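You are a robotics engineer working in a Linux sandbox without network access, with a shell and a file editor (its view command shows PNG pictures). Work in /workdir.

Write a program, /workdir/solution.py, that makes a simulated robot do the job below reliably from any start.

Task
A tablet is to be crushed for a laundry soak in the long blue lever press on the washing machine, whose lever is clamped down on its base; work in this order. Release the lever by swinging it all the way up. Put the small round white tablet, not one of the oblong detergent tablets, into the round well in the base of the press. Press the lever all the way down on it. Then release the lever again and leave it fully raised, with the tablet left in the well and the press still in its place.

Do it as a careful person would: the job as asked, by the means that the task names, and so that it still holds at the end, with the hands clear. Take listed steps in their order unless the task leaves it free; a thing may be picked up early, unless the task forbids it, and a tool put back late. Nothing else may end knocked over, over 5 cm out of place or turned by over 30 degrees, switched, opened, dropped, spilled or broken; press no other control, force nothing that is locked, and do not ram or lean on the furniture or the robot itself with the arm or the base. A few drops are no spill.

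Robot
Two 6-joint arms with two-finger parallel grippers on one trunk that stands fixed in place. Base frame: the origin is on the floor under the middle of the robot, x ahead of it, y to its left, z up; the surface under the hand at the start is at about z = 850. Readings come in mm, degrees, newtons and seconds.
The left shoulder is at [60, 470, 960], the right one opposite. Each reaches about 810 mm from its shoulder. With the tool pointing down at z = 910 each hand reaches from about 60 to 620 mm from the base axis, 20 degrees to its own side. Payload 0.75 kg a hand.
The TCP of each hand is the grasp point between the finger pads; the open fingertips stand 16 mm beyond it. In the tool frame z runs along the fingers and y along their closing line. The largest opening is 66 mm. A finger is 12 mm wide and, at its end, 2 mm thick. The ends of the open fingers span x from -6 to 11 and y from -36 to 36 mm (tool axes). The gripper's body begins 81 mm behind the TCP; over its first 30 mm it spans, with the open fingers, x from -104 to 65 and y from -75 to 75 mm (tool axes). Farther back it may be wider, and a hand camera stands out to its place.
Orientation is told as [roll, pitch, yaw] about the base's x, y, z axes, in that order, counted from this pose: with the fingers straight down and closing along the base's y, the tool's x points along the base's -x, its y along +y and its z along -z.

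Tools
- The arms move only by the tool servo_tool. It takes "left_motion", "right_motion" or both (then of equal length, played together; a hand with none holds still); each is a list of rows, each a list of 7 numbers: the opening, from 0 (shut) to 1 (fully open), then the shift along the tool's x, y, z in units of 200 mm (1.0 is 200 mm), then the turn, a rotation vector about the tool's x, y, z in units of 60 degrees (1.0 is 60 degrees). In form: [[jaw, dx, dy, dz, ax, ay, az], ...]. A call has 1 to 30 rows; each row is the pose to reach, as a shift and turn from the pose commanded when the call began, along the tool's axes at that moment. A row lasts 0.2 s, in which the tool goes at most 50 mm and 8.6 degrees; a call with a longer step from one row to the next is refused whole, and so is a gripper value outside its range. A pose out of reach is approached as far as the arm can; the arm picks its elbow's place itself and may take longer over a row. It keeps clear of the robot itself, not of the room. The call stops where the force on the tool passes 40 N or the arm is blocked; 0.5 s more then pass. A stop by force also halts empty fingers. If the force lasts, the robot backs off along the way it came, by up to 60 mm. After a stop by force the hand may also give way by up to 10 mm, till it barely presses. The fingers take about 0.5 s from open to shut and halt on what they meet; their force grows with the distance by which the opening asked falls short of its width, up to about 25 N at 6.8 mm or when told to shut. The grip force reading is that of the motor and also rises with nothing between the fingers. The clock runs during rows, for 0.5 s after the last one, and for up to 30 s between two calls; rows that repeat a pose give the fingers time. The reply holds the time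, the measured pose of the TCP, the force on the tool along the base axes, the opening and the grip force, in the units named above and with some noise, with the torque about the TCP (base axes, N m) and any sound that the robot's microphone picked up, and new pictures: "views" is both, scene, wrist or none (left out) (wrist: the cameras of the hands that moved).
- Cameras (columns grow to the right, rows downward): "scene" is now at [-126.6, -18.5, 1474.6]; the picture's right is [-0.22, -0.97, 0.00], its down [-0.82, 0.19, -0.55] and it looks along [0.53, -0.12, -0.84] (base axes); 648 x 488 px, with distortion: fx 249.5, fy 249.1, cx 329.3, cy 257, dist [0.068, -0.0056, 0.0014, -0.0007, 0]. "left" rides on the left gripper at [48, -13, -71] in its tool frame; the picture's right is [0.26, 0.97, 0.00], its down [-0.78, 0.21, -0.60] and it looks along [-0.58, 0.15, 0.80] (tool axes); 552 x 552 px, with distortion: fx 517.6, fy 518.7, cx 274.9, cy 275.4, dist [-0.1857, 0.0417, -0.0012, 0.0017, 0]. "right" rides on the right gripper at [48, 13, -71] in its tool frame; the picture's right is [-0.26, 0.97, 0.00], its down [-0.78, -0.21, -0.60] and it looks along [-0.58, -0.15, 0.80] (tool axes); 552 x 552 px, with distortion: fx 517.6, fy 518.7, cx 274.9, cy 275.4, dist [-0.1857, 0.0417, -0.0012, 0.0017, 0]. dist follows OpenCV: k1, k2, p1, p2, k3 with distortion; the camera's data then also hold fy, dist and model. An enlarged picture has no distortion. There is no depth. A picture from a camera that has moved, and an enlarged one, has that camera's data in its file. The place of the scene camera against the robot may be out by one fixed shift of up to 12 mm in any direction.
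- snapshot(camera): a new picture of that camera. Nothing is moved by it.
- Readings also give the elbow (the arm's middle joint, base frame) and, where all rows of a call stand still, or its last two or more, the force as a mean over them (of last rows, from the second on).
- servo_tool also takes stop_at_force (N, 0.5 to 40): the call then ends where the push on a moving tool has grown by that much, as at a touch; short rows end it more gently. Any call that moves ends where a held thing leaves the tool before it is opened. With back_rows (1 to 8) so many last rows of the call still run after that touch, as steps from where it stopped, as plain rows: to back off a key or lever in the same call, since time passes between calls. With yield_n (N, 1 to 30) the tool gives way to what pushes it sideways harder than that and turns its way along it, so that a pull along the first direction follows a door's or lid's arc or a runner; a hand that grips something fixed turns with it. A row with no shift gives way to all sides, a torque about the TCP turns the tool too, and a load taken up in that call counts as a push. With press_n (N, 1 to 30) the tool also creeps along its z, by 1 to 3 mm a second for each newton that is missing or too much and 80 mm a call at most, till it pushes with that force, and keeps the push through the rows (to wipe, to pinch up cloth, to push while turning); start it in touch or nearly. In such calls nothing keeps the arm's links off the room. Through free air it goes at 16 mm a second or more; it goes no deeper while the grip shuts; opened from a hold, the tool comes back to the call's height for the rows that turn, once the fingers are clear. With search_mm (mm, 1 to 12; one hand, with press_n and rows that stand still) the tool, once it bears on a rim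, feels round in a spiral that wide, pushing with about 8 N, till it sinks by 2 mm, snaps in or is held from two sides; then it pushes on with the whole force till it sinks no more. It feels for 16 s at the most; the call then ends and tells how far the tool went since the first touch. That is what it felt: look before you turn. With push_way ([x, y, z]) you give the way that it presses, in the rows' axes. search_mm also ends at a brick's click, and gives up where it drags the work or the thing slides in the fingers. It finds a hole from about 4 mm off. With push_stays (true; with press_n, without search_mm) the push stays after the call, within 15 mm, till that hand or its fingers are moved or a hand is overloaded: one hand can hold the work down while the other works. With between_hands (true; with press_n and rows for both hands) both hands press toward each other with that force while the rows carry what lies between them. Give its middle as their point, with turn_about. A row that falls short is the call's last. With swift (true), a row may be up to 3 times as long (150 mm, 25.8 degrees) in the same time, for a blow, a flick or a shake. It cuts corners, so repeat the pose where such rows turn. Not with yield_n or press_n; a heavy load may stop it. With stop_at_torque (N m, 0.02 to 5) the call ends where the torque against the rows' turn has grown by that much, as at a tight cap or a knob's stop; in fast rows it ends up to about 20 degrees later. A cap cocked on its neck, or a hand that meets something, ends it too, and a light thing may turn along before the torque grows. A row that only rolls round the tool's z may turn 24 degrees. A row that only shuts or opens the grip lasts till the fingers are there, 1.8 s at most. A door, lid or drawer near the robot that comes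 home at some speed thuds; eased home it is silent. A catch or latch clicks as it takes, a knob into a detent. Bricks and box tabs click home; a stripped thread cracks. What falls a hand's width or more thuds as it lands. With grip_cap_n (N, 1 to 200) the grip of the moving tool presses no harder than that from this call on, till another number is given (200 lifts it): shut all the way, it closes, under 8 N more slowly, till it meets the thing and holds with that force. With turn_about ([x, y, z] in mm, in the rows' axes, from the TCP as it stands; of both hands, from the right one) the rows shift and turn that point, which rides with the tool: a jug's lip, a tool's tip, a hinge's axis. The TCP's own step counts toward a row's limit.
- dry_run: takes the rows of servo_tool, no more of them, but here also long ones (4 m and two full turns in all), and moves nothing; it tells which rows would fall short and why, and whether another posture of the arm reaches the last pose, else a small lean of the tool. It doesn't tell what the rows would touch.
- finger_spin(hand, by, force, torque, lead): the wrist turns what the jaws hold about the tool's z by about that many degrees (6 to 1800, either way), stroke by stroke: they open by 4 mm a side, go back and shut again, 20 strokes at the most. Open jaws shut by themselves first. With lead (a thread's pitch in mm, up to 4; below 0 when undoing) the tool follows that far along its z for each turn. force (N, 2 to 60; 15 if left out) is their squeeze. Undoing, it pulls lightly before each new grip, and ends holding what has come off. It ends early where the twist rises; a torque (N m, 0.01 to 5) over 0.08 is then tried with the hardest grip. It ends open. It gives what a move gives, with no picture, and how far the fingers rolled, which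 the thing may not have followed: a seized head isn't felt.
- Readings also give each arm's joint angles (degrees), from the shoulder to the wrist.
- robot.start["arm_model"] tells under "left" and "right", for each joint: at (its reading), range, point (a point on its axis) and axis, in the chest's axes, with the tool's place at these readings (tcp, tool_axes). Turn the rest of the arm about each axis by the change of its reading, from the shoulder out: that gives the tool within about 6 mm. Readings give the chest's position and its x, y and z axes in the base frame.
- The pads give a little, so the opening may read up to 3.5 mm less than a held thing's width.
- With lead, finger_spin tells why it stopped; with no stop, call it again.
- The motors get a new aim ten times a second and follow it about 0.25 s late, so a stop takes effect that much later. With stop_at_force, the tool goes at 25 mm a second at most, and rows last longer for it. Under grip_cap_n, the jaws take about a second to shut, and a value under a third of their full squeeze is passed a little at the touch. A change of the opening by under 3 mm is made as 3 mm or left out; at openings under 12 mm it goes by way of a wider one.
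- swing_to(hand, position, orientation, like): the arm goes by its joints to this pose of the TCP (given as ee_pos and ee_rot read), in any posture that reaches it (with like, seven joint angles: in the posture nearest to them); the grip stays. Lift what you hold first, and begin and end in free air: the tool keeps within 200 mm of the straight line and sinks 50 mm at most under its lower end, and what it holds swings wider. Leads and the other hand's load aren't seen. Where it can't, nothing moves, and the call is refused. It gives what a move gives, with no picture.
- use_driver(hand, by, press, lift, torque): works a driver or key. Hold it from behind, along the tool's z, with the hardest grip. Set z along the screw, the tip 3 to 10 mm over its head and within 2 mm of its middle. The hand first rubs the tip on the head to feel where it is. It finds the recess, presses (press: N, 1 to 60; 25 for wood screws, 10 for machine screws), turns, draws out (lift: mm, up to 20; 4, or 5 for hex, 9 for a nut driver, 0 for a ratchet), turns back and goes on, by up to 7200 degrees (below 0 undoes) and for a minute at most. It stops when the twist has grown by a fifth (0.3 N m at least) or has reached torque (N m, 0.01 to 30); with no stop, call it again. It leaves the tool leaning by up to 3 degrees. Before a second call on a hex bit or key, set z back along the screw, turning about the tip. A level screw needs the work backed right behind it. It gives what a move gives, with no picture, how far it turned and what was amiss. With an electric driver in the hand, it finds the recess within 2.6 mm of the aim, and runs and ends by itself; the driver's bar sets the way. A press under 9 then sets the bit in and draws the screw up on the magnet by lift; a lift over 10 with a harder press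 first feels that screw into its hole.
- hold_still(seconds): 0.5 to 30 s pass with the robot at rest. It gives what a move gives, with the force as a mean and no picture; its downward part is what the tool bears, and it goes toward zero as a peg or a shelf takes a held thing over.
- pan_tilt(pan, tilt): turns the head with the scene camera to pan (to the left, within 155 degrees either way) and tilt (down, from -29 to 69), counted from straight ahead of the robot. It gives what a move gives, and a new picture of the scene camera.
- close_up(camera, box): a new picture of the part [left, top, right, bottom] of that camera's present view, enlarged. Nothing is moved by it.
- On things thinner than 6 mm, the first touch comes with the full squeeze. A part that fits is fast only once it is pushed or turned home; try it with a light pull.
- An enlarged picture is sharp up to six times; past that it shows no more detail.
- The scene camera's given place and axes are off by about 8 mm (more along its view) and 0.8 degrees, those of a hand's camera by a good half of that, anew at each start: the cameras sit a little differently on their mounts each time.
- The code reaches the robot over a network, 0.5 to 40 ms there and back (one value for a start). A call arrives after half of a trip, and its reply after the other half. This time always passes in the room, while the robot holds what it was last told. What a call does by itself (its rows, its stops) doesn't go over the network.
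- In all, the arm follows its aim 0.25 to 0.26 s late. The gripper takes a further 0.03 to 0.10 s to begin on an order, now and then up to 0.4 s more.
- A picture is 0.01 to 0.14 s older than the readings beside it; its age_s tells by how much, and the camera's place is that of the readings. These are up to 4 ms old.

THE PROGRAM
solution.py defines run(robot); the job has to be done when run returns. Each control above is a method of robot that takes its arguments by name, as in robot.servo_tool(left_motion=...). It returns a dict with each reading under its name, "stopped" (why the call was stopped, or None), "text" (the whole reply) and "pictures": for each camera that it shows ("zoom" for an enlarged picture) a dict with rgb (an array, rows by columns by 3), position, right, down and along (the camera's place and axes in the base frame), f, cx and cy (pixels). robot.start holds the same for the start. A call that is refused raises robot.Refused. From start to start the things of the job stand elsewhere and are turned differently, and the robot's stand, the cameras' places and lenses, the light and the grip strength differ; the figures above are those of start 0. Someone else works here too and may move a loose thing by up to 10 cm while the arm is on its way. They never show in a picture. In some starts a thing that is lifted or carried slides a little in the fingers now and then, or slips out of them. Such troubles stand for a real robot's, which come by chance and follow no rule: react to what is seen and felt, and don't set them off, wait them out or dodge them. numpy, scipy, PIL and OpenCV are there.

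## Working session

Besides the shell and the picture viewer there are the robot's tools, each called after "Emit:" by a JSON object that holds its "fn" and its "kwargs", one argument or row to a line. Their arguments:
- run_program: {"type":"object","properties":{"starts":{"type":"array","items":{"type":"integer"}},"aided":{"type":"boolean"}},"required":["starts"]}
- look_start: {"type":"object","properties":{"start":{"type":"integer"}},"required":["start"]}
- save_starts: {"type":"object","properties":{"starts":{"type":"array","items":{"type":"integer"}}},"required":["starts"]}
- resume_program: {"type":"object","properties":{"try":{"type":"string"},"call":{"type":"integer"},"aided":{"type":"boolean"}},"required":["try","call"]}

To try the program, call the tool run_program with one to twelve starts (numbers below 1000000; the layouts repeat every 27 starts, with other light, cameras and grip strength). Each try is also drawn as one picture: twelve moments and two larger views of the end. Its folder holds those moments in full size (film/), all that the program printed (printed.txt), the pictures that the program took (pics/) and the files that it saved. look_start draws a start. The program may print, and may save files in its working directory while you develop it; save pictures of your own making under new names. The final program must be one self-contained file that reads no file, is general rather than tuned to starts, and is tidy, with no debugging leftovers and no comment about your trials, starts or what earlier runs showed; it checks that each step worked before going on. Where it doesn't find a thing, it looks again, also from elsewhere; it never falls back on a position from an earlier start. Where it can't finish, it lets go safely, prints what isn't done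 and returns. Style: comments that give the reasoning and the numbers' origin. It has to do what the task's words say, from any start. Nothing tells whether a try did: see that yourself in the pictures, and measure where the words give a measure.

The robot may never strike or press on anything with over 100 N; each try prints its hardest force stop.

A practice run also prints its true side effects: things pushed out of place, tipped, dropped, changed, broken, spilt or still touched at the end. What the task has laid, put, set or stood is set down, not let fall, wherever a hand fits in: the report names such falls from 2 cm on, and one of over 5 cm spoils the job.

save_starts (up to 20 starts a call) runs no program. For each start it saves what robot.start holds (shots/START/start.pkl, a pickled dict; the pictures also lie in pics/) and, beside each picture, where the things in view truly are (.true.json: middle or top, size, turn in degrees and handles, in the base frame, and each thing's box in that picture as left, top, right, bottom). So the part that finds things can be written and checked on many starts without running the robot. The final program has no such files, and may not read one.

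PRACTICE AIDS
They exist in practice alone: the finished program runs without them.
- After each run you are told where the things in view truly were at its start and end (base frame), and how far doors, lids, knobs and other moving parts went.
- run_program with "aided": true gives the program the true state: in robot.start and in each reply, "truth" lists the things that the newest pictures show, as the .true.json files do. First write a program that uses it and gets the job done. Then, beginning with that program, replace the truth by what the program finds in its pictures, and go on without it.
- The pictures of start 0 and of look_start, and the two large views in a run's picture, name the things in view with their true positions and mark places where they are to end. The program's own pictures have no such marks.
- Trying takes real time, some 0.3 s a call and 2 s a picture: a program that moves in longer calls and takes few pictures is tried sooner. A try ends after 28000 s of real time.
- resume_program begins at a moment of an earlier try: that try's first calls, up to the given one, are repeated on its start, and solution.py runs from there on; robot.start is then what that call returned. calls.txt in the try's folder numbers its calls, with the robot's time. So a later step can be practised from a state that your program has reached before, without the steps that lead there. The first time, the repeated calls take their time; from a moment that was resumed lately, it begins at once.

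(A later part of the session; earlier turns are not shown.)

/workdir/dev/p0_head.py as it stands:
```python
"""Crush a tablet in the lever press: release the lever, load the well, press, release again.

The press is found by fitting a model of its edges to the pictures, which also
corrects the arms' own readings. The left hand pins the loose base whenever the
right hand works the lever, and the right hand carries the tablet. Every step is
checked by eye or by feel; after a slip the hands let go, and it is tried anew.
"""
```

Emit:
{"fn": "run_program", "kwargs": {
  "starts": [53,52,48,44,39,51],
  "aided": true
}}

```text
start 53: the program ran to its end; ended at 912 s after 722 calls; force stops 2, the hardest at 42 N; side effects: none; picture: runs/159_start53/film.png
truly, at the start (base frame, mm): crusher lever middle [437.0, 53.0, 885.0], turned to 0.0 degrees (shut -100.0, open 0.0); tablet middle [430.0, -67.0, 879.0], turned 90.0 degrees; pill crusher top [470.0, 53.0, 863.0], turned -90.0 degrees; button middle [450.0, 153.0, 852.0], turned 90.0 degrees; pill crusher middle [440.0, 53.0, 872.0], turned -90.0 degrees; sponge middle [500.0, -280.0, 866.0]; cleaning cloth middle [468.0, 402.0, 853.0], its own corners [[579.0, 288.0, 854.0], [584.0, 505.0, 853.0], [364.0, 512.0, 854.0], [359.0, 294.0, 853.0]], 100% lying open; washing machine soap drawer middle [390.0, 116.0, 770.0], slid to 0.0 (shut 0.0, open 200.0); tumble dryer start button middle [287.0, 305.0, 760.0], slid to -0.0 (shut 0.0, open 2.0); dosing cup middle [600.0, 193.0, 880.0], turned 90.0 degrees; gall soap bar middle [430.0, -67.0, 863.0], turned 90.0 degrees; washing machine start button middle [307.0, -325.0, 760.0], slid to -0.0 (shut 0.0, open 2.0); bottle cap middle [700.0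, 73.0, 1063.0], turned -90.0 degrees; tumble dryer power button middle [287.0, 410.0, 760.0], slid to -0.0 (shut 0.0, open 2.0)
truly, at the end (base frame, mm): crusher lever middle [533.0, 63.0, 968.0], turned to -99.6 degrees (shut -100.0, open 0.0); pill crusher top [471.0, 53.0, 863.0], turned -81.0 degrees; sponge middle [500.0, -280.0, 866.0]; cleaning cloth middle [468.0, 402.0, 853.0], its own corners [[579.0, 288.0, 854.0], [584.0, 505.0, 853.0], [364.0, 512.0, 854.0], [359.0, 294.0, 853.0]], 100% lying open; button middle [450.0, 153.0, 852.0], turned 90.0 degrees; dosing cup middle [600.0, 193.0, 880.0], turned 90.0 degrees; bottle cap middle [700.0, 73.0, 1063.0], turned -90.0 degrees; gall soap bar middle [432.0, -67.0, 863.0], turned 90.0 degrees; pill crusher middle [441.0, 49.0, 872.0], turned -81.0 degrees; spray bottle trigger middle [807.0, -211.0, 1075.0], turned to -0.0 degrees (shut 0.0, open 20.0); laundry liquid bottle middle [700.0, 73.0, 959.0], turned -90.0 degrees; detergent tablet middle [699.0, -177.0, 861.0], turned 102.0 degrees; washing machine soap drawer middle [390.0, 116.0, 770.0], slid to 0.0 (shut 0.0, open 200.0); spray bottle middle [800.0, -248.0, 985.0], turned -100.0 degrees
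truly, parts that move: crusher lever turns from -100 (shut) to 0 (open) degrees: 0 at the start, -100 to 0 on the way, -99.6 at the end; washing machine soap drawer slides from 0 (shut) to 200 (open) mm: 0 at the start, 0 to 0 on the way, 0 at the end; tumble dryer start button slides from 0 (shut) to 2 (open) mm: -0 at the start, -0 to -0 on the way, -0 at the end; washing machine start button slides from 0 (shut) to 2 (open) mm: -0 at the start, -0 to -0 on the way, -0 at the end; tumble dryer power button slides from 0 (shut) to 2 (open) mm: -0 at the start, -0 to -0 on the way, -0 at the end; spray bottle trigger turns from 0 (shut) to 20 (open) degrees: -0 at the start, -0 to -0 on the way, -0 at the end; washing machine power button slides from 0 (shut) to 2 (open) mm: -0 at the start, -0 to -0 on the way, -0 at the end; washing machine program dial turns from 0 (shut) to 315 (open) degrees: -0 at the start, -0 to -0 on the way, -0 at the end
the hold on the base gave way; looking again
the press isn't where it was; looking again
the press isn't where it was; looking again
the press isn't where it was; looking again
the press isn't where it was; looking again
the press isn't where it was; looking again
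Stopped, as the press isn't where it was. Not done: release the lever again.

start 52: the program ran to its end; ended at 418 s after 418 calls; force stops 1, the hardest at 40 N; side effects: none; picture: runs/159_start52/film.png
truly, at the start (base frame, mm): crusher lever middle [437.0, 53.0, 885.0], turned to 0.0 degrees (shut -100.0, open 0.0); tablet middle [430.0, -67.0, 879.0], turned 90.0 degrees; pill crusher top [470.0, 53.0, 863.0], turned -90.0 degrees; gall soap bar middle [430.0, -67.0, 863.0], turned 90.0 degrees; pill crusher middle [440.0, 53.0, 872.0], turned -90.0 degrees; button middle [450.0, 153.0, 852.0], turned 90.0 degrees; washing machine program dial middle [299.0, -65.0, 776.0], turned to -0.0 degrees (shut 0.0, open 315.0); washing machine soap drawer middle [390.0, 116.0, 770.0], slid to 0.0 (shut 0.0, open 200.0); sponge middle [500.0, -280.0, 866.0]; washing machine power button middle [307.0, -220.0, 760.0], slid to -0.0 (shut 0.0, open 2.0); tumble dryer start button middle [287.0, 305.0, 760.0], slid to -0.0 (shut 0.0, open 2.0); dosing cup middle [600.0, 193.0, 880.0], turned 90.0 degrees; bottle cap middle [700.0, 73.0, 1063.0], turned -90.0 degrees
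truly, at the end (base frame, mm): crusher lever middle [534.0, 64.0, 968.0], turned to -100.0 degrees (shut -100.0, open 0.0); tablet middle [-24700.0, 40800.0, -99997.0], turned 95.0 degrees; pill crusher top [471.0, 56.0, 863.0], turned -83.0 degrees; sponge middle [500.0, -280.0, 866.0]; cleaning cloth middle [468.0, 402.0, 853.0], its own corners [[579.0, 288.0, 854.0], [584.0, 505.0, 853.0], [364.0, 512.0, 854.0], [359.0, 294.0, 853.0]], 100% lying open; button middle [450.0, 153.0, 852.0], turned 90.0 degrees; dosing cup middle [600.0, 193.0, 880.0], turned 90.0 degrees; bottle cap middle [700.0, 73.0, 1063.0], turned -90.0 degrees; gall soap bar middle [434.0, -69.0, 863.0], turned 91.0 degrees; pill crusher middle [441.0, 52.0, 872.0], turned -83.0 degrees; spray bottle trigger middle [807.0, -211.0, 1075.0], turned to -0.0 degrees (shut 0.0, open 20.0); washing machine start button middle [307.0, -325.0, 760.0], slid to -0.0 (shut 0.0, open 2.0); laundry liquid bottle middle [700.0, 73.0, 959.0], turned -90.0 degrees; washing machine power button middle [307.0, -220.0, 760.0], slid to -0.0 (shut 0.0, open 2.0); tumble dryer start button middle [287.0, 305.0, 760.0], slid to -0.0 (shut 0.0, open 2.0); detergent tablet middle [699.0, -177.0, 861.0], turned 102.0 degrees
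truly, parts that move: crusher lever turns from -100 (shut) to 0 (open) degrees: 0 at the start, -100 to 0 on the way, -100 at the end; washing machine program dial turns from 0 (shut) to 315 (open) degrees: -0 at the start, -0 to -0 on the way, -0 at the end; washing machine soap drawer slides from 0 (shut) to 200 (open) mm: 0 at the start, 0 to 0 on the way, 0 at the end; washing machine power button slides from 0 (shut) to 2 (open) mm: -0 at the start, -0 to -0 on the way, -0 at the end; tumble dryer start button slides from 0 (shut) to 2 (open) mm: -0 at the start, -0 to -0 on the way, -0 at the end; tumble dryer power button slides from 0 (shut) to 2 (open) mm: -0 at the start, -0 to -0 on the way, -0 at the end; washing machine start button slides from 0 (shut) to 2 (open) mm: -0 at the start, -0 to -0 on the way, -0 at the end; spray bottle trigger turns from 0 (shut) to 20 (open) degrees: -0 at the start, -0 to -0 on the way, -0 at the end
Done: the tablet lies crushed in the well, and the lever is fully raised.

start 48: the program ran to its end; ended at 453 s after 433 calls; force stops 1, the hardest at 40 N; side effects: none; picture: runs/159_start48/film.png
truly, at the start (base frame, mm): crusher lever middle [398.0, 50.0, 885.0], turned to 0.0 degrees (shut -100.0, open 0.0); tablet middle [391.0, -70.0, 879.0], turned 90.0 degrees; pill crusher top [431.0, 50.0, 863.0], turned -90.0 degrees; gall soap bar middle [391.0, -70.0, 863.0], turned 90.0 degrees; button middle [411.0, 150.0, 852.0], turned 90.0 degrees; pill crusher middle [401.0, 50.0, 872.0], turned -90.0 degrees; dosing cup middle [561.0, 190.0, 880.0], turned 90.0 degrees; washing machine program dial middle [299.0, -15.0, 776.0], turned to -0.0 degrees (shut 0.0, open 315.0);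 sponge middle [500.0, -230.0, 866.0]; bottle cap middle [661.0, 70.0, 1063.0], turned -90.0 degrees; washing machine soap drawer middle [390.0, 166.0, 770.0], slid to 0.0 (shut 0.0, open 200.0); washing machine power button middle [307.0, -170.0, 760.0], slid to -0.0 (shut 0.0, open 2.0); tumble dryer start button middle [287.0, 355.0, 760.0], slid to -0.0 (shut 0.0, open 2.0); washing machine start button middle [307.0, -275.0, 760.0], slid to -0.0 (shut 0.0, open 2.0); cleaning cloth middle [468.0, 452.0, 853.0], its own corners [[579.0, 338.0, 854.0], [584.0, 555.0, 853.0], [364.0, 562.0, 854.0], [359.0, 344.0, 853.0]], 100% lying open; laundry liquid bottle middle [661.0, 70.0, 959.0], turned -90.0 degrees
truly, at the end (base frame, mm): crusher lever middle [495.0, 48.0, 968.0], turned to -100.0 degrees (shut -100.0, open 0.0); pill crusher top [431.0, 49.0, 863.0], turned -90.0 degrees; sponge middle [500.0, -230.0, 866.0]; dosing cup middle [561.0, 190.0, 880.0], turned 90.0 degrees; bottle cap middle [661.0, 70.0, 1063.0], turned -90.0 degrees; button middle [411.0, 150.0, 852.0], turned 90.0 degrees; cleaning cloth middle [468.0, 452.0, 853.0], its own corners [[579.0, 338.0, 854.0], [584.0, 555.0, 853.0], [364.0, 562.0, 854.0], [359.0, 344.0, 853.0]], 100% lying open; spray bottle trigger middle [768.0, -213.0, 1075.0], turned to -0.0 degrees (shut 0.0, open 20.0); gall soap bar middle [391.0, -67.0, 863.0], turned 90.0 degrees; pill crusher middle [401.0, 49.0, 872.0], turned -90.0 degrees; laundry liquid bottle middle [661.0, 70.0, 959.0], turned -90.0 degrees; detergent tablet middle [660.0, -180.0, 861.0], turned 102.0 degrees; spray bottle middle [761.0, -250.0, 985.0], turned -100.0 degrees; washing machine soap drawer middle [390.0, 166.0, 770.0], slid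 to 0.0 (shut 0.0, open 200.0); washing machine start button middle [307.0, -275.0, 760.0], slid to -0.0 (shut 0.0, open 2.0); tablet tub middle [681.0, -150.0, 872.0], turned 90.0 degrees
truly, parts that move: crusher lever turns from -100 (shut) to 0 (open) degrees: 0 at the start, -100 to 0 on the way, -100 at the end; washing machine program dial turns from 0 (shut) to 315 (open) degrees: -0 at the start, -0 to -0 on the way, -0 at the end; washing machine soap drawer slides from 0 (shut) to 200 (open) mm: 0 at the start, 0 to 0 on the way, 0 at the end; washing machine power button slides from 0 (shut) to 2 (open) mm: -0 at the start, -0 to -0 on the way, -0 at the end; tumble dryer start button slides from 0 (shut) to 2 (open) mm: -0 at the start, -0 to -0 on the way, -0 at the end; washing machine start button slides from 0 (shut) to 2 (open) mm: -0 at the start, -0 to -0 on the way, -0 at the end; spray bottle trigger turns from 0 (shut) to 20 (open) degrees: -0 at the start, -0 to -0 on the way, -0 at the end; tumble dryer power button slides from 0 (shut) to 2 (open) mm: -0 at the start, -0 to -0 on the way, -0 at the end
the lever is out of reach; looking again
Done: the tablet lies crushed in the well, and the lever is fully raised.

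start 44: the program ran to its end; ended at 425 s after 416 calls; force stops 0; side effects: none; picture: runs/159_start44/film.png
truly, at the start (base frame, mm): crusher lever middle [397.0, -50.0, 885.0], turned to 0.0 degrees (shut -100.0, open 0.0); tablet middle [390.0, -170.0, 879.0], turned 90.0 degrees; pill crusher top [430.0, -50.0, 863.0], turned -90.0 degrees; gall soap bar middle [390.0, -170.0, 863.0], turned 90.0 degrees; pill crusher middle [400.0, -50.0, 872.0], turned -90.0 degrees; cleaning cloth middle [468.0, 352.0, 853.0], its own corners [[579.0, 238.0, 854.0], [584.0, 455.0, 853.0], [364.0, 462.0, 854.0], [359.0, 244.0, 853.0]], 100% lying open; face cloth middle [438.0, 632.0, 853.0], its own corners [[537.0, 528.0, 853.0], [543.0, 725.0, 853.0], [344.0, 732.0, 853.0], [338.0, 535.0, 853.0]], 100% lying open; tumble dryer program dial middle [279.0, 515.0, 776.0], turned to -0.0 degrees (shut 0.0, open 315.0); washing machine program dial middle [299.0, -115.0, 776.0], turned to -0.0 degrees (shut 0.0, open 315.0); sponge middle [500.0, -330.0, 866.0]; button middle [410.0, 50.0, 852.0], turned 90.0 degrees; bottle cap middle [660.0, -30.0, 1063.0], turned -90.0 degrees; washing machine power button middle [307.0, -270.0, 760.0], slid to -0.0 (shut 0.0, open 2.0); washing machine start button middle [307.0, -375.0, 760.0], slid to -0.0 (shut 0.0, open 2.0); laundry liquid bottle middle [660.0, -30.0, 959.0], turned -90.0 degrees
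truly, at the end (base frame, mm): crusher lever middle [492.0, -51.0, 968.0], turned to -100.0 degrees (shut -100.0, open 0.0); tablet middle [-24700.0, 40750.0, -99997.0], turned 95.0 degrees; pill crusher top [428.0, -50.0, 863.0], turned -91.0 degrees; cleaning cloth middle [468.0, 352.0, 853.0], its own corners [[579.0, 238.0, 854.0], [584.0, 455.0, 853.0], [364.0, 462.0, 854.0], [359.0, 244.0, 853.0]], 100% lying open; sponge middle [500.0, -330.0, 866.0]; gall soap bar middle [390.0, -169.0, 863.0], turned 90.0 degrees; spray bottle trigger middle [766.0, -313.0, 1075.0], turned to -0.0 degrees (shut 0.0, open 20.0); bottle cap middle [660.0, -30.0, 1063.0], turned -90.0 degrees; dosing cup middle [560.0, 90.0, 880.0], turned 90.0 degrees; detergent tablet middle [659.0, -280.0, 861.0], turned 102.0 degrees; button middle [410.0, 50.0, 852.0], turned 90.0 degrees; pill crusher middle [398.0, -49.0, 872.0], turned -91.0 degrees; detergent tablet middle [659.0, -220.0, 861.0], turned 108.0 degrees; tablet tub middle [680.0, -250.0, 872.0], turned 90.0 degrees; spray bottle middle [759.0, -350.0, 985.0], turned -100.0 degrees; detergent tablet middle [701.0, -280.0, 861.0], turned 90.0 degrees
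truly, parts that move: crusher lever turns from -100 (shut) to 0 (open) degrees: 0 at the start, -100 to 0 on the way, -100 at the end; tumble dryer program dial turns from 0 (shut) to 315 (open) degrees: -0 at the start, -0 to -0 on the way, -0 at the end; washing machine program dial turns from 0 (shut) to 315 (open) degrees: -0 at the start, -0 to -0 on the way, -0 at the end; washing machine power button slides from 0 (shut) to 2 (open) mm: -0 at the start, -0 to -0 on the way, -0 at the end; washing machine start button slides from 0 (shut) to 2 (open) mm: -0 at the start, -0 to -0 on the way, -0 at the end; spray bottle trigger turns from 0 (shut) to 20 (open) degrees: -0 at the start, -0 to -0 on the way, -0 at the end; washing machine soap drawer slides from 0 (shut) to 200 (open) mm: 0 at the start, 0 to 0 on the way, 0 at the end; tumble dryer power button slides from 0 (shut) to 2 (open) mm: -0 at the start, -0 to -0 on the way, -0 at the end
Done: the tablet lies crushed in the well, and the lever is fully raised.

start 39: the program ran to its end; ended at 415 s after 422 calls; force stops 0; side effects: none; picture: runs/159_start39/film.png
truly, at the start (base frame, mm): crusher lever middle [471.0, 0.0, 885.0], turned to 0.0 degrees (shut -100.0, open 0.0); tablet middle [464.0, -120.0, 879.0], turned 90.0 degrees; pill crusher top [504.0, 0.0, 863.0], turned -90.0 degrees; gall soap bar middle [464.0, -120.0, 863.0], turned 90.0 degrees; button middle [484.0, 100.0, 852.0], turned 90.0 degrees; pill crusher middle [474.0, 0.0, 872.0], turned -90.0 degrees; washing machine program dial middle [299.0, -65.0, 776.0], turned to -0.0 degrees (shut 0.0, open 315.0); sponge middle [500.0, -280.0, 866.0]; washing machine soap drawer middle [390.0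, 116.0, 770.0], slid to 0.0 (shut 0.0, open 200.0); washing machine power button middle [307.0, -220.0, 760.0], slid to -0.0 (shut 0.0, open 2.0); tumble dryer start button middle [287.0, 305.0, 760.0], slid to -0.0 (shut 0.0, open 2.0); washing machine start button middle [307.0, -325.0, 760.0], slid to -0.0 (shut 0.0, open 2.0)
truly, at the end (base frame, mm): crusher lever middle [568.0, 4.0, 968.0], turned to -100.0 degrees (shut -100.0, open 0.0); tablet middle [-24700.0, 40800.0, -99997.0], turned 94.0 degrees; pill crusher top [504.0, 2.0, 863.0], turned -89.0 degrees; sponge middle [500.0, -280.0, 866.0]; cleaning cloth middle [468.0, 402.0, 853.0], its own corners [[579.0, 288.0, 854.0], [584.0, 505.0, 853.0], [364.0, 512.0, 854.0], [359.0, 294.0, 853.0]], 100% lying open; gall soap bar middle [465.0, -118.0, 863.0], turned 90.0 degrees; button middle [484.0, 100.0, 852.0], turned 90.0 degrees; dosing cup middle [634.0, 140.0, 880.0], turned 90.0 degrees; washing machine start button middle [307.0, -325.0, 760.0], slid to -0.0 (shut 0.0, open 2.0); tumble dryer start button middle [287.0, 305.0, 760.0], slid to -0.0 (shut 0.0, open 2.0); washing machine power button middle [307.0, -220.0, 760.0], slid to -0.0 (shut 0.0, open 2.0); spray bottle trigger middle [840.0, -263.0, 1075.0], turned to -0.0 degrees (shut 0.0, open 20.0); bottle cap middle [734.0, 20.0, 1063.0], turned -90.0 degrees; pill crusher middle [474.0, 1.0, 872.0], turned -89.0 degrees; tumble dryer power button middle [287.0, 410.0, 760.0], slid to -0.0 (shut 0.0, open 2.0); washing machine soap drawer middle [390.0, 116.0, 770.0], slid to 0.0 (shut 0.0, open 200.0)
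truly, parts that move: crusher lever turns from -100 (shut) to 0 (open) degrees: 0 at the start, -100 to 0 on the way, -100 at the end; washing machine program dial turns from 0 (shut) to 315 (open) degrees: -0 at the start, -0 to -0 on the way, -0 at the end; washing machine soap drawer slides from 0 (shut) to 200 (open) mm: 0 at the start, 0 to 0 on the way, 0 at the end; washing machine power button slides from 0 (shut) to 2 (open) mm: -0 at the start, -0 to -0 on the way, -0 at the end; tumble dryer start button slides from 0 (shut) to 2 (open) mm: -0 at the start, -0 to -0 on the way, -0 at the end; washing machine start button slides from 0 (shut) to 2 (open) mm: -0 at the start, -0 to -0 on the way, -0 at the end; tumble dryer power button slides from 0 (shut) to 2 (open) mm: -0 at the start, -0 to -0 on the way, -0 at the end; spray bottle trigger turns from 0 (shut) to 20 (open) degrees: -0 at the start, -0 to -0 on the way, -0 at the end
Done: the tablet lies crushed in the well, and the lever is fully raised.

start 51: the program ran to its end; ended at 1057 s after 892 calls; force stops 1, the hardest at 43 N; side effects: pill crusher was pushed out of place; pill crusher is still touched; crusher lever is still touched; picture: runs/159_start51/film.png
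truly, at the start (base frame, mm): crusher lever middle [380.0, 0.0, 885.0], turned to 0.0 degrees (shut -100.0, open 0.0); tablet middle [373.0, -120.0, 879.0], turned 90.0 degrees; pill crusher top [413.0, 0.0, 863.0], turned -90.0 degrees; gall soap bar middle [373.0, -120.0, 863.0], turned 90.0 degrees; button middle [393.0, 100.0, 852.0], turned 90.0 degrees; pill crusher middle [383.0, 0.0, 872.0], turned -90.0 degrees; washing machine program dial middle [299.0, -65.0, 776.0], turned to -0.0 degrees (shut 0.0, open 315.0); dosing cup middle [543.0, 140.0, 880.0], turned 90.0 degrees; bottle cap middle [643.0, 20.0, 1063.0], turned -90.0 degrees; washing machine soap drawer middle [390.0, 116.0, 770.0], slid to 0.0 (shut 0.0, open 200.0); sponge middle [500.0, -280.0, 866.0]; washing machine power button middle [307.0, -220.0, 760.0], slid to -0.0 (shut 0.0, open 2.0); laundry liquid bottle middle [643.0, 20.0, 959.0], turned -90.0 degrees; tumble dryer start button middle [287.0, 305.0, 760.0], slid to -0.0 (shut 0.0, open 2.0)
truly, at the end (base frame, mm): crusher lever middle [240.0, -5.0, 869.0], turned to -11.7 degrees (shut -100.0, open 0.0); tablet middle [271.0, -2.0, 849.0], turned 91.0 degrees; pill crusher top [286.0, -5.0, 851.0], turned -90.0 degrees; sponge middle [500.0, -280.0, 866.0]; cleaning cloth middle [468.0, 402.0, 853.0], its own corners [[579.0, 288.0, 854.0], [584.0, 505.0, 853.0], [364.0, 512.0, 854.0], [359.0, 294.0, 853.0]], 100% lying open; spray bottle trigger middle [750.0, -263.0, 1075.0], turned to -0.0 degrees (shut 0.0, open 20.0); dosing cup middle [543.0, 140.0, 880.0], turned 90.0 degrees; gall soap bar middle [374.0, -116.0, 863.0], turned 90.0 degrees; button middle [393.0, 100.0, 852.0], turned 90.0 degrees; bottle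 cap middle [643.0, 20.0, 1063.0], turned -90.0 degrees; detergent tablet middle [642.0, -230.0, 861.0], turned 102.0 degrees; spray bottle middle [743.0, -300.0, 985.0], turned -100.0 degrees; detergent tablet middle [642.0, -170.0, 861.0], turned 108.0 degrees; tablet tub middle [663.0, -200.0, 872.0], turned 90.0 degrees; detergent tablet middle [684.0, -230.0, 861.0], turned 90.0 degrees; laundry liquid bottle middle [643.0, 20.0, 959.0], turned -90.0 degrees
truly, parts that move: crusher lever turns from -100 (shut) to 0 (open) degrees: 0 at the start, -100 to 0 on the way, -11.7 at the end; washing machine program dial turns from 0 (shut) to 315 (open) degrees: -0 at the start, -0 to -0 on the way, -0 at the end; washing machine soap drawer slides from 0 (shut) to 200 (open) mm: 0 at the start, 0 to 0 on the way, 0 at the end; washing machine power button slides from 0 (shut) to 2 (open) mm: -0 at the start, -0 to -0 on the way, -0 at the end; tumble dryer start button slides from 0 (shut) to 2 (open) mm: -0 at the start, -0 to -0 on the way, -0 at the end; tumble dryer power button slides from 0 (shut) to 2 (open) mm: -0 at the start, -0 to -0 on the way, -0 at the end; washing machine start button slides from 0 (shut) to 2 (open) mm: -0 at the start, -0 to -0 on the way, -0 at the end; spray bottle trigger turns from 0 (shut) to 20 (open) degrees: -0 at the start, -0 to -0 on the way, -0 at the end
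the press isn't where it was; looking again
the press isn't where it was; looking again
the press isn't where it was; looking again
the lever is out of reach; looking again
the lever is out of reach; looking again
Stopped, as the lever doesn't go all the way down. Not done: press the lever all the way down on it; release the lever again.
```

```bash
cd /workdir; sed -n '/^seat/,$p' runs/159_start51/log.txt | cut -c1-125 | head -90
```

```text
seat 0.72 [30.6  2.  19. ] T[413.0, 0.0, 869.0]/0 L-100.0 P383,-3/2
[195] pin [50.1 27.7 12. ]
drag [0.2 5.1] [-0.3  6.  -0.1] L-100.0 P385,-1/3
>72.0 felt 70.42 f4105 F22,29 L-71.4 P383,-1/2 
>38.0 felt 37.92 f3749 F21,30 L-37.8 P381,0/3 
>21.0 felt 22.45 f3731 F21,32 L-21.8 P381,0/3 
>23.5 felt 22.14 f4059 F20,29 L-21.3 P381,0/3 
>22.5 felt 22.12 f4059 F21,33 L-21.3 P381,0/3 
>21.5 felt 21.29 f4059 F21,35 L-20.5 P381,0/3 
>20.5 felt 20.18 f4059 F21,35 L-19.3 P381,0/3 
>19.5 felt 19.29 f4059 F21,34 L-18.5 P381,0/3 
>18.5 felt 17.67 f4059 F19,33 L-16.8 P381,0/3 
>17.5 felt 16.77 f4059 F19,32 L-15.8 P381,0/3 
>16.5 felt 15.91 f4059 F22,33 L-15.0 P381,0/3 
>15.5 felt 15.00 f4059 F20,32 L-14.0 P381,0/3 
>14.5 felt 14.12 f4059 F21,36 L-13.1 P381,0/3 
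>14.1 felt 13.90 f4059 F26,33 L-12.9 P381,0/3 
>13.7 felt 12.80 f4059 F21,33 L-11.8 P381,0/3 
>13.3 felt 12.37 f4059 F20,33 L-11.3 P381,0/3 
>12.9 felt 12.30 f4059 F23,33 L-11.2 P381,0/3 
>12.5 felt 11.83 f4059 F21,33 L-10.8 P381,0/3 
>12.1 felt 11.69 f4059 F21,32 L-10.6 P381,0/3 
>11.7 felt 11.54 f4059 F21,33 L-10.5 P381,0/3 
>11.3 felt 11.43 f4059 F22,33 L-10.3 P381,0/3 
>10.9 felt 11.29 f4059 F20,33 L-10.2 P381,0/3 
touch -0.5 4059 L-10.2 P381,0/3 T[411.0, 3.0, 869.0]/4
>11.3 felt 10.81 f4059 F21,12 L-10.4 P378,0/3/T5 
>9.5 felt 9.17 f4059 F22,13 L-10.1 P372,0/3/T15 
>8.1 felt 7.75 f4059 F21,12 L-9.5 P368,0/3/T20 
>6.8 felt 6.32 f4059 F23,11 L-9.1 P363,0/3/T26 
>5.4 felt 0.29 f4059 F17,11 L-9.2 P260,-3/1/T28 
>4.1 felt 0.31 f4059 F16,10 L-9.2 P260,-3/1/T28 
>2.7 felt 0.20 f4059 F19,10 L-9.2 P260,-3/1/T28 
>1.4 felt 0.20 f4059 F24,9 L-9.2 P260,-3/1/T28 
>0.0 felt 0.33 f4059 F28,9 L-9.2 P260,-3/1/T28 
>0.0 felt 0.31 f4059 F29,8 L-9.2 P260,-3/1/T28 
>0.0 felt 0.31 f4059 F30,8 L-9.2 P260,-3/1/T28 
bore 0.3 L-9.1 P260,-3/1/T28 T[286.0, 0.0, 859.0]/20
  off L-9.9 P258,-3/1/T28 T[284.0, -1.0, 858.0]/22
>4.3 felt 0.71 f4059 F15,7 L-10.0 P257,-3/1/T28 
>0.0 felt -0.18 f4059 F27,7 L-10.0 P257,-3/1/T28 
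>0.0 felt -0.19 f4059 F25,6 L-10.0 P257,-3/1/T28 
>0.0 felt -0.21 f4059 F29,6 L-9.9 P257,-3/1/T28 
bore 0.0 L-9.9 P257,-3/1/T28 T[283.0, -1.0, 857.0]/21
  19s BAD q0.17 z39 a1.8 [381.9   0.4   3.4]
  20s BAD q0.19 z25 a4.8 [381.9   0.4   3.4]
the press isn't where it was; looking again
  21S q0.56 z11 a20.5 [256.5  -2.1   3.1]
  22s BAD q0.11 z1 a23.6 [256.5  -2.1   3.1]
side view 1.6 [-132.5  -28. ] 21.1 L-10.1 P257,-3/1/T28
  24r q0.50 z9 a4.5 [249.3 -23.5  20.2]
  25r BAD q0.47 z7 a6.9 [249.3 -23.5  20.2]
  26r BAD q0.43 z1 a6.4 [249.3 -23.5  20.2]
the press isn't where it was; looking again
  27S q0.55 z14 a-1.1 [254.6  -3.1   3. ]
  28s BAD q0.27 z34 a-7.9 [254.6  -3.1   3. ]
side view 1.8 [-138.8  -25.8] 17.4 L-10.1 P257,-3/1/T28
  30r q0.62 z7 a4.6 [243.7 -22.3  16.9]
  31r q0.56 z7 a4.6 [243.  -21.3  16.4]
>4.6 felt -1.01 f4059 F3,2 L-10.2 P257,-3/1/T29 
>0.0 felt -6.25 f4059 F7,2 L-10.2 P257,-3/1/T29 
>0.0 felt -6.94 f4059 F5,2 L-10.2 P257,-3/1/T29 
>0.0 felt -7.76 f4059 F5,2 L-10.2 P257,-3/1/T29 
bore 0.0 L-10.2 P257,-3/1/T29 T[273.0, -1.0, 851.0]/29
  off L-10.2 P257,-3/1/T29 T[273.0, -1.0, 851.0]/29
>4.0 felt -2.24 f4059 F4,3 L-10.2 P257,-3/1/T29 
>0.0 felt -6.55 f4059 F7,1 L-10.2 P257,-3/1/T29 
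>0.0 felt -7.19 f4059 F6,1 L-10.2 P257,-3/1/T29 
>0.0 felt -8.13 f4059 F9,2 L-10.2 P257,-3/1/T29 
bore 0.0 L-10.2 P257,-3/1/T29 T[273.0, -1.0, 851.0]/29
side view 3.0 [-132.8  -22.8] 21.0 L-10.2 P257,-3/1/T29
DOWN 3.0 L-10.2 P257,-3/1/T29
  33r q0.60 z7 a8.4 [247.3 -20.5  20.5]
  34r BAD q0.27 z1 a8.7 [247.3 -20.5  20.5]
  35r BAD q0.34 z0 a7.8 [247.3 -20.5  20.5]
the press isn't where it was; looking again
  36S q0.55 z14 a-0.6 [254.   -4.2   2.9]
  37s q0.58 z80 a4.1 [253.8  -5.    3.1]
side view 4.1 [-128.4   -7.1] 3.1 L-10.3 P257,-3/1/T29
  38r BAD q0.30 z7 a2.2 [253.8  -5.    3.1]
  39r q0.60 z8 a7.3 [253.6 -13.9   9.5]
  40r q0.51 z3 a4.8 [252.3 -15.6   9.6]
>4.8 felt -1.52 f4059 F6,2 L-10.4 P257,-4/1/T29 
>0.0 felt -6.50 f4059 F5,2 L-10.4 P257,-4/1/T29 
>0.0 felt -7.15 f4059 F5,3 L-10.4 P257,-4/1/T29 
>0.0 felt -7.50 f4059 F7,3 L-10.4 P257,-4/1/T29 
bore 0.0 L-10.4 P257,-4/1/T29 T[273.0, -1.0, 851.0]/29
  off L-10.4 P257,-4/1/T29 T[273.0, -1.0, 851.0]/29
>4.0 felt -2.63 f4059 F7,3 L-10.4 P257,-4/1/T29 
>0.0 felt -7.28 f4059 F9,3 L-10.4 P257,-4/1/T29 
```

```bash
cd /workdir; for s in 53 52 48 44 39; do echo "# $s"; grep -E "^(touch|bore|  off|DOWN|seat)" runs/159_start$s/log.txt | cut -c1-100; done; sed -n '/^DOWN/,$p' runs/159_start53/log.txt | cut -c1-125 | head -75
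```

```text
# 53
seat 0.71 [31.6  1.4 19. ] T[470.0, 56.0, 869.0]/0 L-99.9 P439,53/4
DOWN 75.1 L-74.8 P443,52/3
touch 0.23 4700 L-9.7 P446,48/1 T[476.0, 50.0, 869.0]/5
bore 0.2 L-1.2 P445,50/2 T[-24700.0, 40800.0, -99997.0]/1
  off L-1.2 P445,49/2 T[-24700.0, 40800.0, -99997.0]/1
bore 0.0 L0.0 P445,50/2 T[-24700.0, 40800.0, -99997.0]/1
DOWN -0.0 L0.0 P445,51/1
# 52
seat 0.7 [30.1  2.  19. ] T[469.0, 55.0, 869.0]/0 L-99.9 P440,52/4
touch -0.43 4019 L-9.8 P441,51/3 T[471.0, 54.0, 869.0]/5
bore 0.0 L0.0 P440,54/4 T[-24700.0, 40800.0, -99997.0]/1
  off L0.0 P437,56/4 T[-24700.0, 40800.0, -99997.0]/1
bore 0.0 L0.0 P437,57/3 T[-24700.0, 40800.0, -99997.0]/1
DOWN -0.1 L0.0 P437,58/3
# 48
seat 0.68 [30.5 -0.  19. ] T[434.0, 51.0, 869.0]/0 L-99.9 P403,49/3
touch -0.74 3939 L-10.6 P402,49/1 T[433.0, 50.0, 869.0]/1
bore 7.1 L-5.5 P402,51/0 T[422.0, 54.0, 867.0]/5
bore 1.9 L0.0 P401,52/0 T[-24700.0, 40850.0, -99997.0]/2
  off L0.0 P401,51/0 T[-24700.0, 40850.0, -99997.0]/2
bore 1.7 L0.0 P402,53/-1 T[-24700.0, 40850.0, -99997.0]/2
DOWN -0.0 L0.0 P401,53/-1
# 44
seat 0.66 [31.  1. 19.] T[427.0, -48.0, 869.0]/0 L-100.0 P397,-49/1
touch -0.29 2273 L-10.5 P403,-52/-1 T[433.0, -51.0, 869.0]/2
bore 6.6 L-5.2 P403,-49/-2 T[424.0, -47.0, 867.0]/5
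  off L-8.3 P401,-50/-1 T[-24700.0, 40750.0, -99997.0]/2
bore 1.5 L0.0 P401,-49/-2 T[-24700.0, 40750.0, -99997.0]/2
DOWN -0.0 L0.0 P400,-49/-2
# 39
seat 0.64 [30.  1. 19.] T[506.0, 4.0, 869.0]/0 L-99.9 P476,4/1
touch -0.37 1539 L-9.9 P475,1/-1 T[505.0, 0.0, 869.0]/4
bore 6.7 L-5.5 P475,3/-1 T[496.0, 4.0, 867.0]/5
  off L-8.2 P474,2/0 T[-24700.0, 40800.0, -99997.0]/2
bore 1.5 L0.0 P474,3/-1 T[-24700.0, 40800.0, -99997.0]/2
DOWN 0.1 L0.0 P474,3/-1
DOWN 75.1 L-74.8 P443,52/3
pin [51.7 27.2 12.5]
  18r q0.61 z5 a74.0 [444.2  51.2   3.5]
>38.0 felt 36.88 f4700 F28,30 L-37.3 P446,48/2 
>21.0 felt 22.55 f4447 F27,31 L-22.8 P446,48/2 
>23.5 felt 21.81 f4700 F25,34 L-22.2 P446,48/2 
>22.5 felt 21.73 f4700 F25,34 L-22.1 P446,48/2 
>21.5 felt 20.55 f4700 F26,35 L-21.0 P446,48/2 
>20.5 felt 20.24 f4700 F26,33 L-20.6 P446,48/2 
>19.5 felt 19.51 f4700 F26,35 L-20.0 P446,48/2 
>18.5 felt 18.75 f4700 F26,35 L-19.2 P446,48/2 
>17.5 felt 18.03 f4700 F28,36 L-18.7 P446,48/2 
>16.5 felt 17.02 f4700 F27,36 L-17.6 P446,48/2 
>15.5 felt 15.76 f4700 F26,36 L-16.4 P446,48/2 
>14.5 felt 14.79 f4700 F26,35 L-15.4 P446,48/2 
>13.5 felt 13.60 f4700 F27,33 L-14.2 P446,48/2 
>13.1 felt 12.79 f4700 F27,37 L-13.4 P446,48/2 
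>12.7 felt 12.09 f4700 F26,36 L-12.8 P446,48/2 
>12.3 felt 12.06 f4700 F26,34 L-12.7 P446,48/2 
>11.9 felt 11.94 f4700 F25,34 L-12.6 P446,48/2 
>11.5 felt 11.35 f4700 F28,36 L-12.1 P446,48/2 
>11.1 felt 10.57 f4700 F25,35 L-11.3 P446,48/2 
>10.7 felt 10.42 f4700 F25,34 L-11.1 P446,48/2 
>10.3 felt 9.99 f4700 F26,36 L-10.8 P446,48/2 
>9.9 felt 9.96 f4700 F26,36 L-10.7 P446,48/2 
>9.5 felt 9.65 f4700 F30,34 L-10.5 P446,48/2 
>9.1 felt 9.58 f4700 F31,34 L-10.4 P446,48/2 
>8.7 felt 9.19 f4700 F29,37 L-10.0 P446,48/2 
>8.3 felt 9.00 f4700 F29,33 L-9.9 P446,48/2 
>7.9 felt 8.81 f4700 F30,35 L-9.7 P446,48/2 
>7.5 felt 8.74 f4700 F31,35 L-9.7 P446,48/1 
touch 0.23 4700 L-9.7 P446,48/1 T[476.0, 50.0, 869.0]/5
>8.7 felt 9.58 f4700 F29,8 L-10.3 P445,50/2 
>8.2 felt 9.29 f4700 F28,9 L-9.9 P445,50/2 
>6.8 felt 7.77 f4700 F28,8 L-8.5 P445,50/2 
>5.5 felt 6.35 f4700 F28,8 L-7.1 P445,50/2 
>4.1 felt 4.84 f4700 F28,9 L-5.7 P445,50/2 
>2.7 felt 3.46 f4700 F29,7 L-4.4 P445,50/2 
>1.4 felt 2.06 f4700 F27,8 L-3.0 P445,50/2 
>0.0 felt 0.77 f4700 F29,8 L-1.9 P445,50/2 
>0.0 felt 0.62 f4700 F30,8 L-1.7 P445,50/2 
>0.0 felt 0.16 f4700 F28,8 L-1.2 P445,50/2 
bore 0.2 L-1.2 P445,50/2 T[-24700.0, 40800.0, -99997.0]/1
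  off L-1.2 P445,49/2 T[-24700.0, 40800.0, -99997.0]/1
>4.2 felt 0.49 f4700 F23,6 L-1.0 P445,49/2 
>0.0 felt -0.90 f4700 F29,7 L0.0 P445,50/2 
>0.0 felt -0.89 f4700 F31,7 L0.0 P445,50/2 
>0.0 felt -0.89 f4700 F31,6 L0.0 P445,50/2 
bore 0.0 L0.0 P445,50/2 T[-24700.0, 40800.0, -99997.0]/1
side view -0.0 [ 3.2 -0.3] 2.2 L0.0 P445,51/1
DOWN -0.0 L0.0 P445,51/1
[337] pin [-51.8  21.4  12.7]
>6.4 felt 7.60 f4700 F30,25 L-7.7 P449,51/3/T1 
>12.7 felt 14.61 f4421 F27,30 L-14.3 P449,51/3 
>19.0 felt 20.44 f3988 F26,33 L-20.2 P449,51/3 
>25.3 felt 26.07 f3667 F30,35 L-25.9 P449,50/3 
>31.7 felt 32.21 f3504 F24,34 L-32.1 P448,50/3 
   slid 3.0 tip [-54.7  21.7  12.6] P[452.8  52.2   2.4] lim 36.5
>38.0 felt 37.52 f3382 F21,34 L-38.1 P448,50/3 
   slid -1.3 tip [-54.2  22.   12.5] P[451.8  51.8   2.4] lim 36.5
>43.3 felt 42.94 f3490 F24,34 L-43.3 P448,50/3 
   slid 0.1 tip [-54.3  22.   12.6] P[451.8  51.7   2.4] lim 36.5
>49.2 felt 48.26 f3582 F23,34 L-48.8 P448,50/3 
   slid -0.1 tip [-54.2  22.   12.5] P[451.7  51.8   2.4] lim 37.0
>55.0 felt 54.04 f3788 F25,32 L-54.7 P448,50/3 
pin [-48.  -19.   11.8]
   slid 0.6 tip [-48.5 -19.   11.7] P[452.6  52.6   2.4] lim 36.3
>60.0 felt 58.40 f4006 F29,36 L-59.2 P449,49/3 
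   slid 0.0 tip [-48.5 -19.   11.7] P[452.8  52.6   2.4] lim 33.9
>66.0 felt 65.34 f4373 F26,40 L-66.3 P449,49/3 
   slid 0.5 tip [-49.1 -19.   11.9] P[452.8  52.5   2.4] lim 33.8
>72.0 felt 71.38 f4526 F27,35 L-72.5 P449,49/3 
   slid 0.7 tip [-49.8 -19.   11.7] P[453.1  52.1   2.4] lim 31.5
>78.0 felt 77.26 f4668 F26,39 L-78.6 P449,49/3 
the hold on the base gave way; looking again
```

```bash
cd /workdir/dev; ls; wc -l p0_head.py p1_geo.py p2_arm.py p3_press.py p4_lever.py p5_tablet.py p6_main.py; cat final.sh mk.sh
```

```text
V.pkl
V3.pkl
an10.py
an11.py
an12.py
an13.py
an14.py
an15.py
an16.py
an17.py
an18.py
an19.py
an20.py
an21.py
an22.py
an23.py
an24.py
an25.py
an26.py
an27.py
an28.py
an3.py
an31.py
an32.py
an33.py
an34.py
an4.py
an5.py
an6.py
an7.py
an8.py
an9.py
base.py
cal1.py
cal2.py
cal3.py
ch1.py
ch2.py
coll.py
dbg.py
e1.py
e10.py
e11.py
e12.py
e13.py
e13f.py
e14.py
e15.py
e16.py
e17.py
e18.py
e19.py
e2.py
e20.py
e21.py
e22.py
e23.py
e24.py
e25.py
e26.py
e27.py
e28.py
e29.py
e3.py
e30.py
e31.py
e32.py
e33.py
e34.py
e35.py
e36.py
e37.py
e38.py
e39.py
e4.py
e40.py
e41.py
e42.py
e43.py
e44.py
e45.py
e46.py
e47.py
e48.py
e49.py
e5.py
e50.py
e51.py
e52.py
e53.py
e54.py
e55.py
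e56.py
e57.py
e58.py
e59.py
e6.py
e60.py
e61.py
e62.py
e63.py
e64.py
e65.py
e66.py
e67.py
e68.py
e69.py
e7.py
e70.py
e71.py
e72.py
e73.py
e74.py
e75.py
e76.py
e77.py
e78.py
e79.py
e8.py
e80.py
e81.py
e82.py
e83.py
e84.py
e85.py
e86.py
e87.py
e88.py
e89.py
e9.py
e90.py
e91.py
e92.py
e93.py
ed.py
fake.py
final.sh
fing.py
fing2.py
h55.py
kin.py
mk.sh
off.py
p0_head.py
p1_geo.py
p2_arm.py
p3_press.py
p3_v1.py
p3_v2.py
p4_hook.py
p4_lever.py
p4_old.py
p4_old2.py
p4_old3.py
p4_pinch.py
p4_spanner.py
p4_v1.py
p4_v2.py
p4_v3.py
p4_v4.py
p4_v5.py
p4_v6.py
p4_v7.py
p5_tablet.py
p5_v1.py
p5_v2.py
p5_v3.py
p5_v4.py
p6_main.py
p6_v1.py
p6_v2.py
p6_v3.py
p6_v4.py
p6_v5.py
reach.py
setup12.py
t_app.py
t_draw.py
t_f.py
t_g.py
t_heap.py
t_look.py
t_m.py
t_pin.py
t_pin2.py
t_pin3.py
t_pin4.py
t_plan.py
t_reach.py
t_reach2.py
t_rel.py
t_rough.py
t_rough2.py
t_tab.py
t_tab2.py
vis0.py
x_cr.py
x_lab.py
x_pulse.py
x_up.py
    8 p0_head.py
  122 p1_geo.py
  295 p2_arm.py
  356 p3_press.py
  376 p4_lever.py
  242 p5_tablet.py
   78 p6_main.py
 1477 total
#!/bin/bash
cd /workdir/dev; cat p0_head.py p1_geo.py p2_arm.py p3_press.py p4_lever.py p5_tablet.py p6_main.py | grep -v -E '^\s*(say\(|mark\(|note\(|robot=Counted\(robot\))' > ../solution.py
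python - <<'P'
import ast;ast.parse(open('/workdir/solution.py').read())
P
grep -n -E 'say\(|mark\(world|note\(|keep\(|tru\(|trutab|Counted' ../solution.py; wc -l ../solution.py
#!/bin/bash
cd /workdir/dev; cat "$@" > ../solution.py
```

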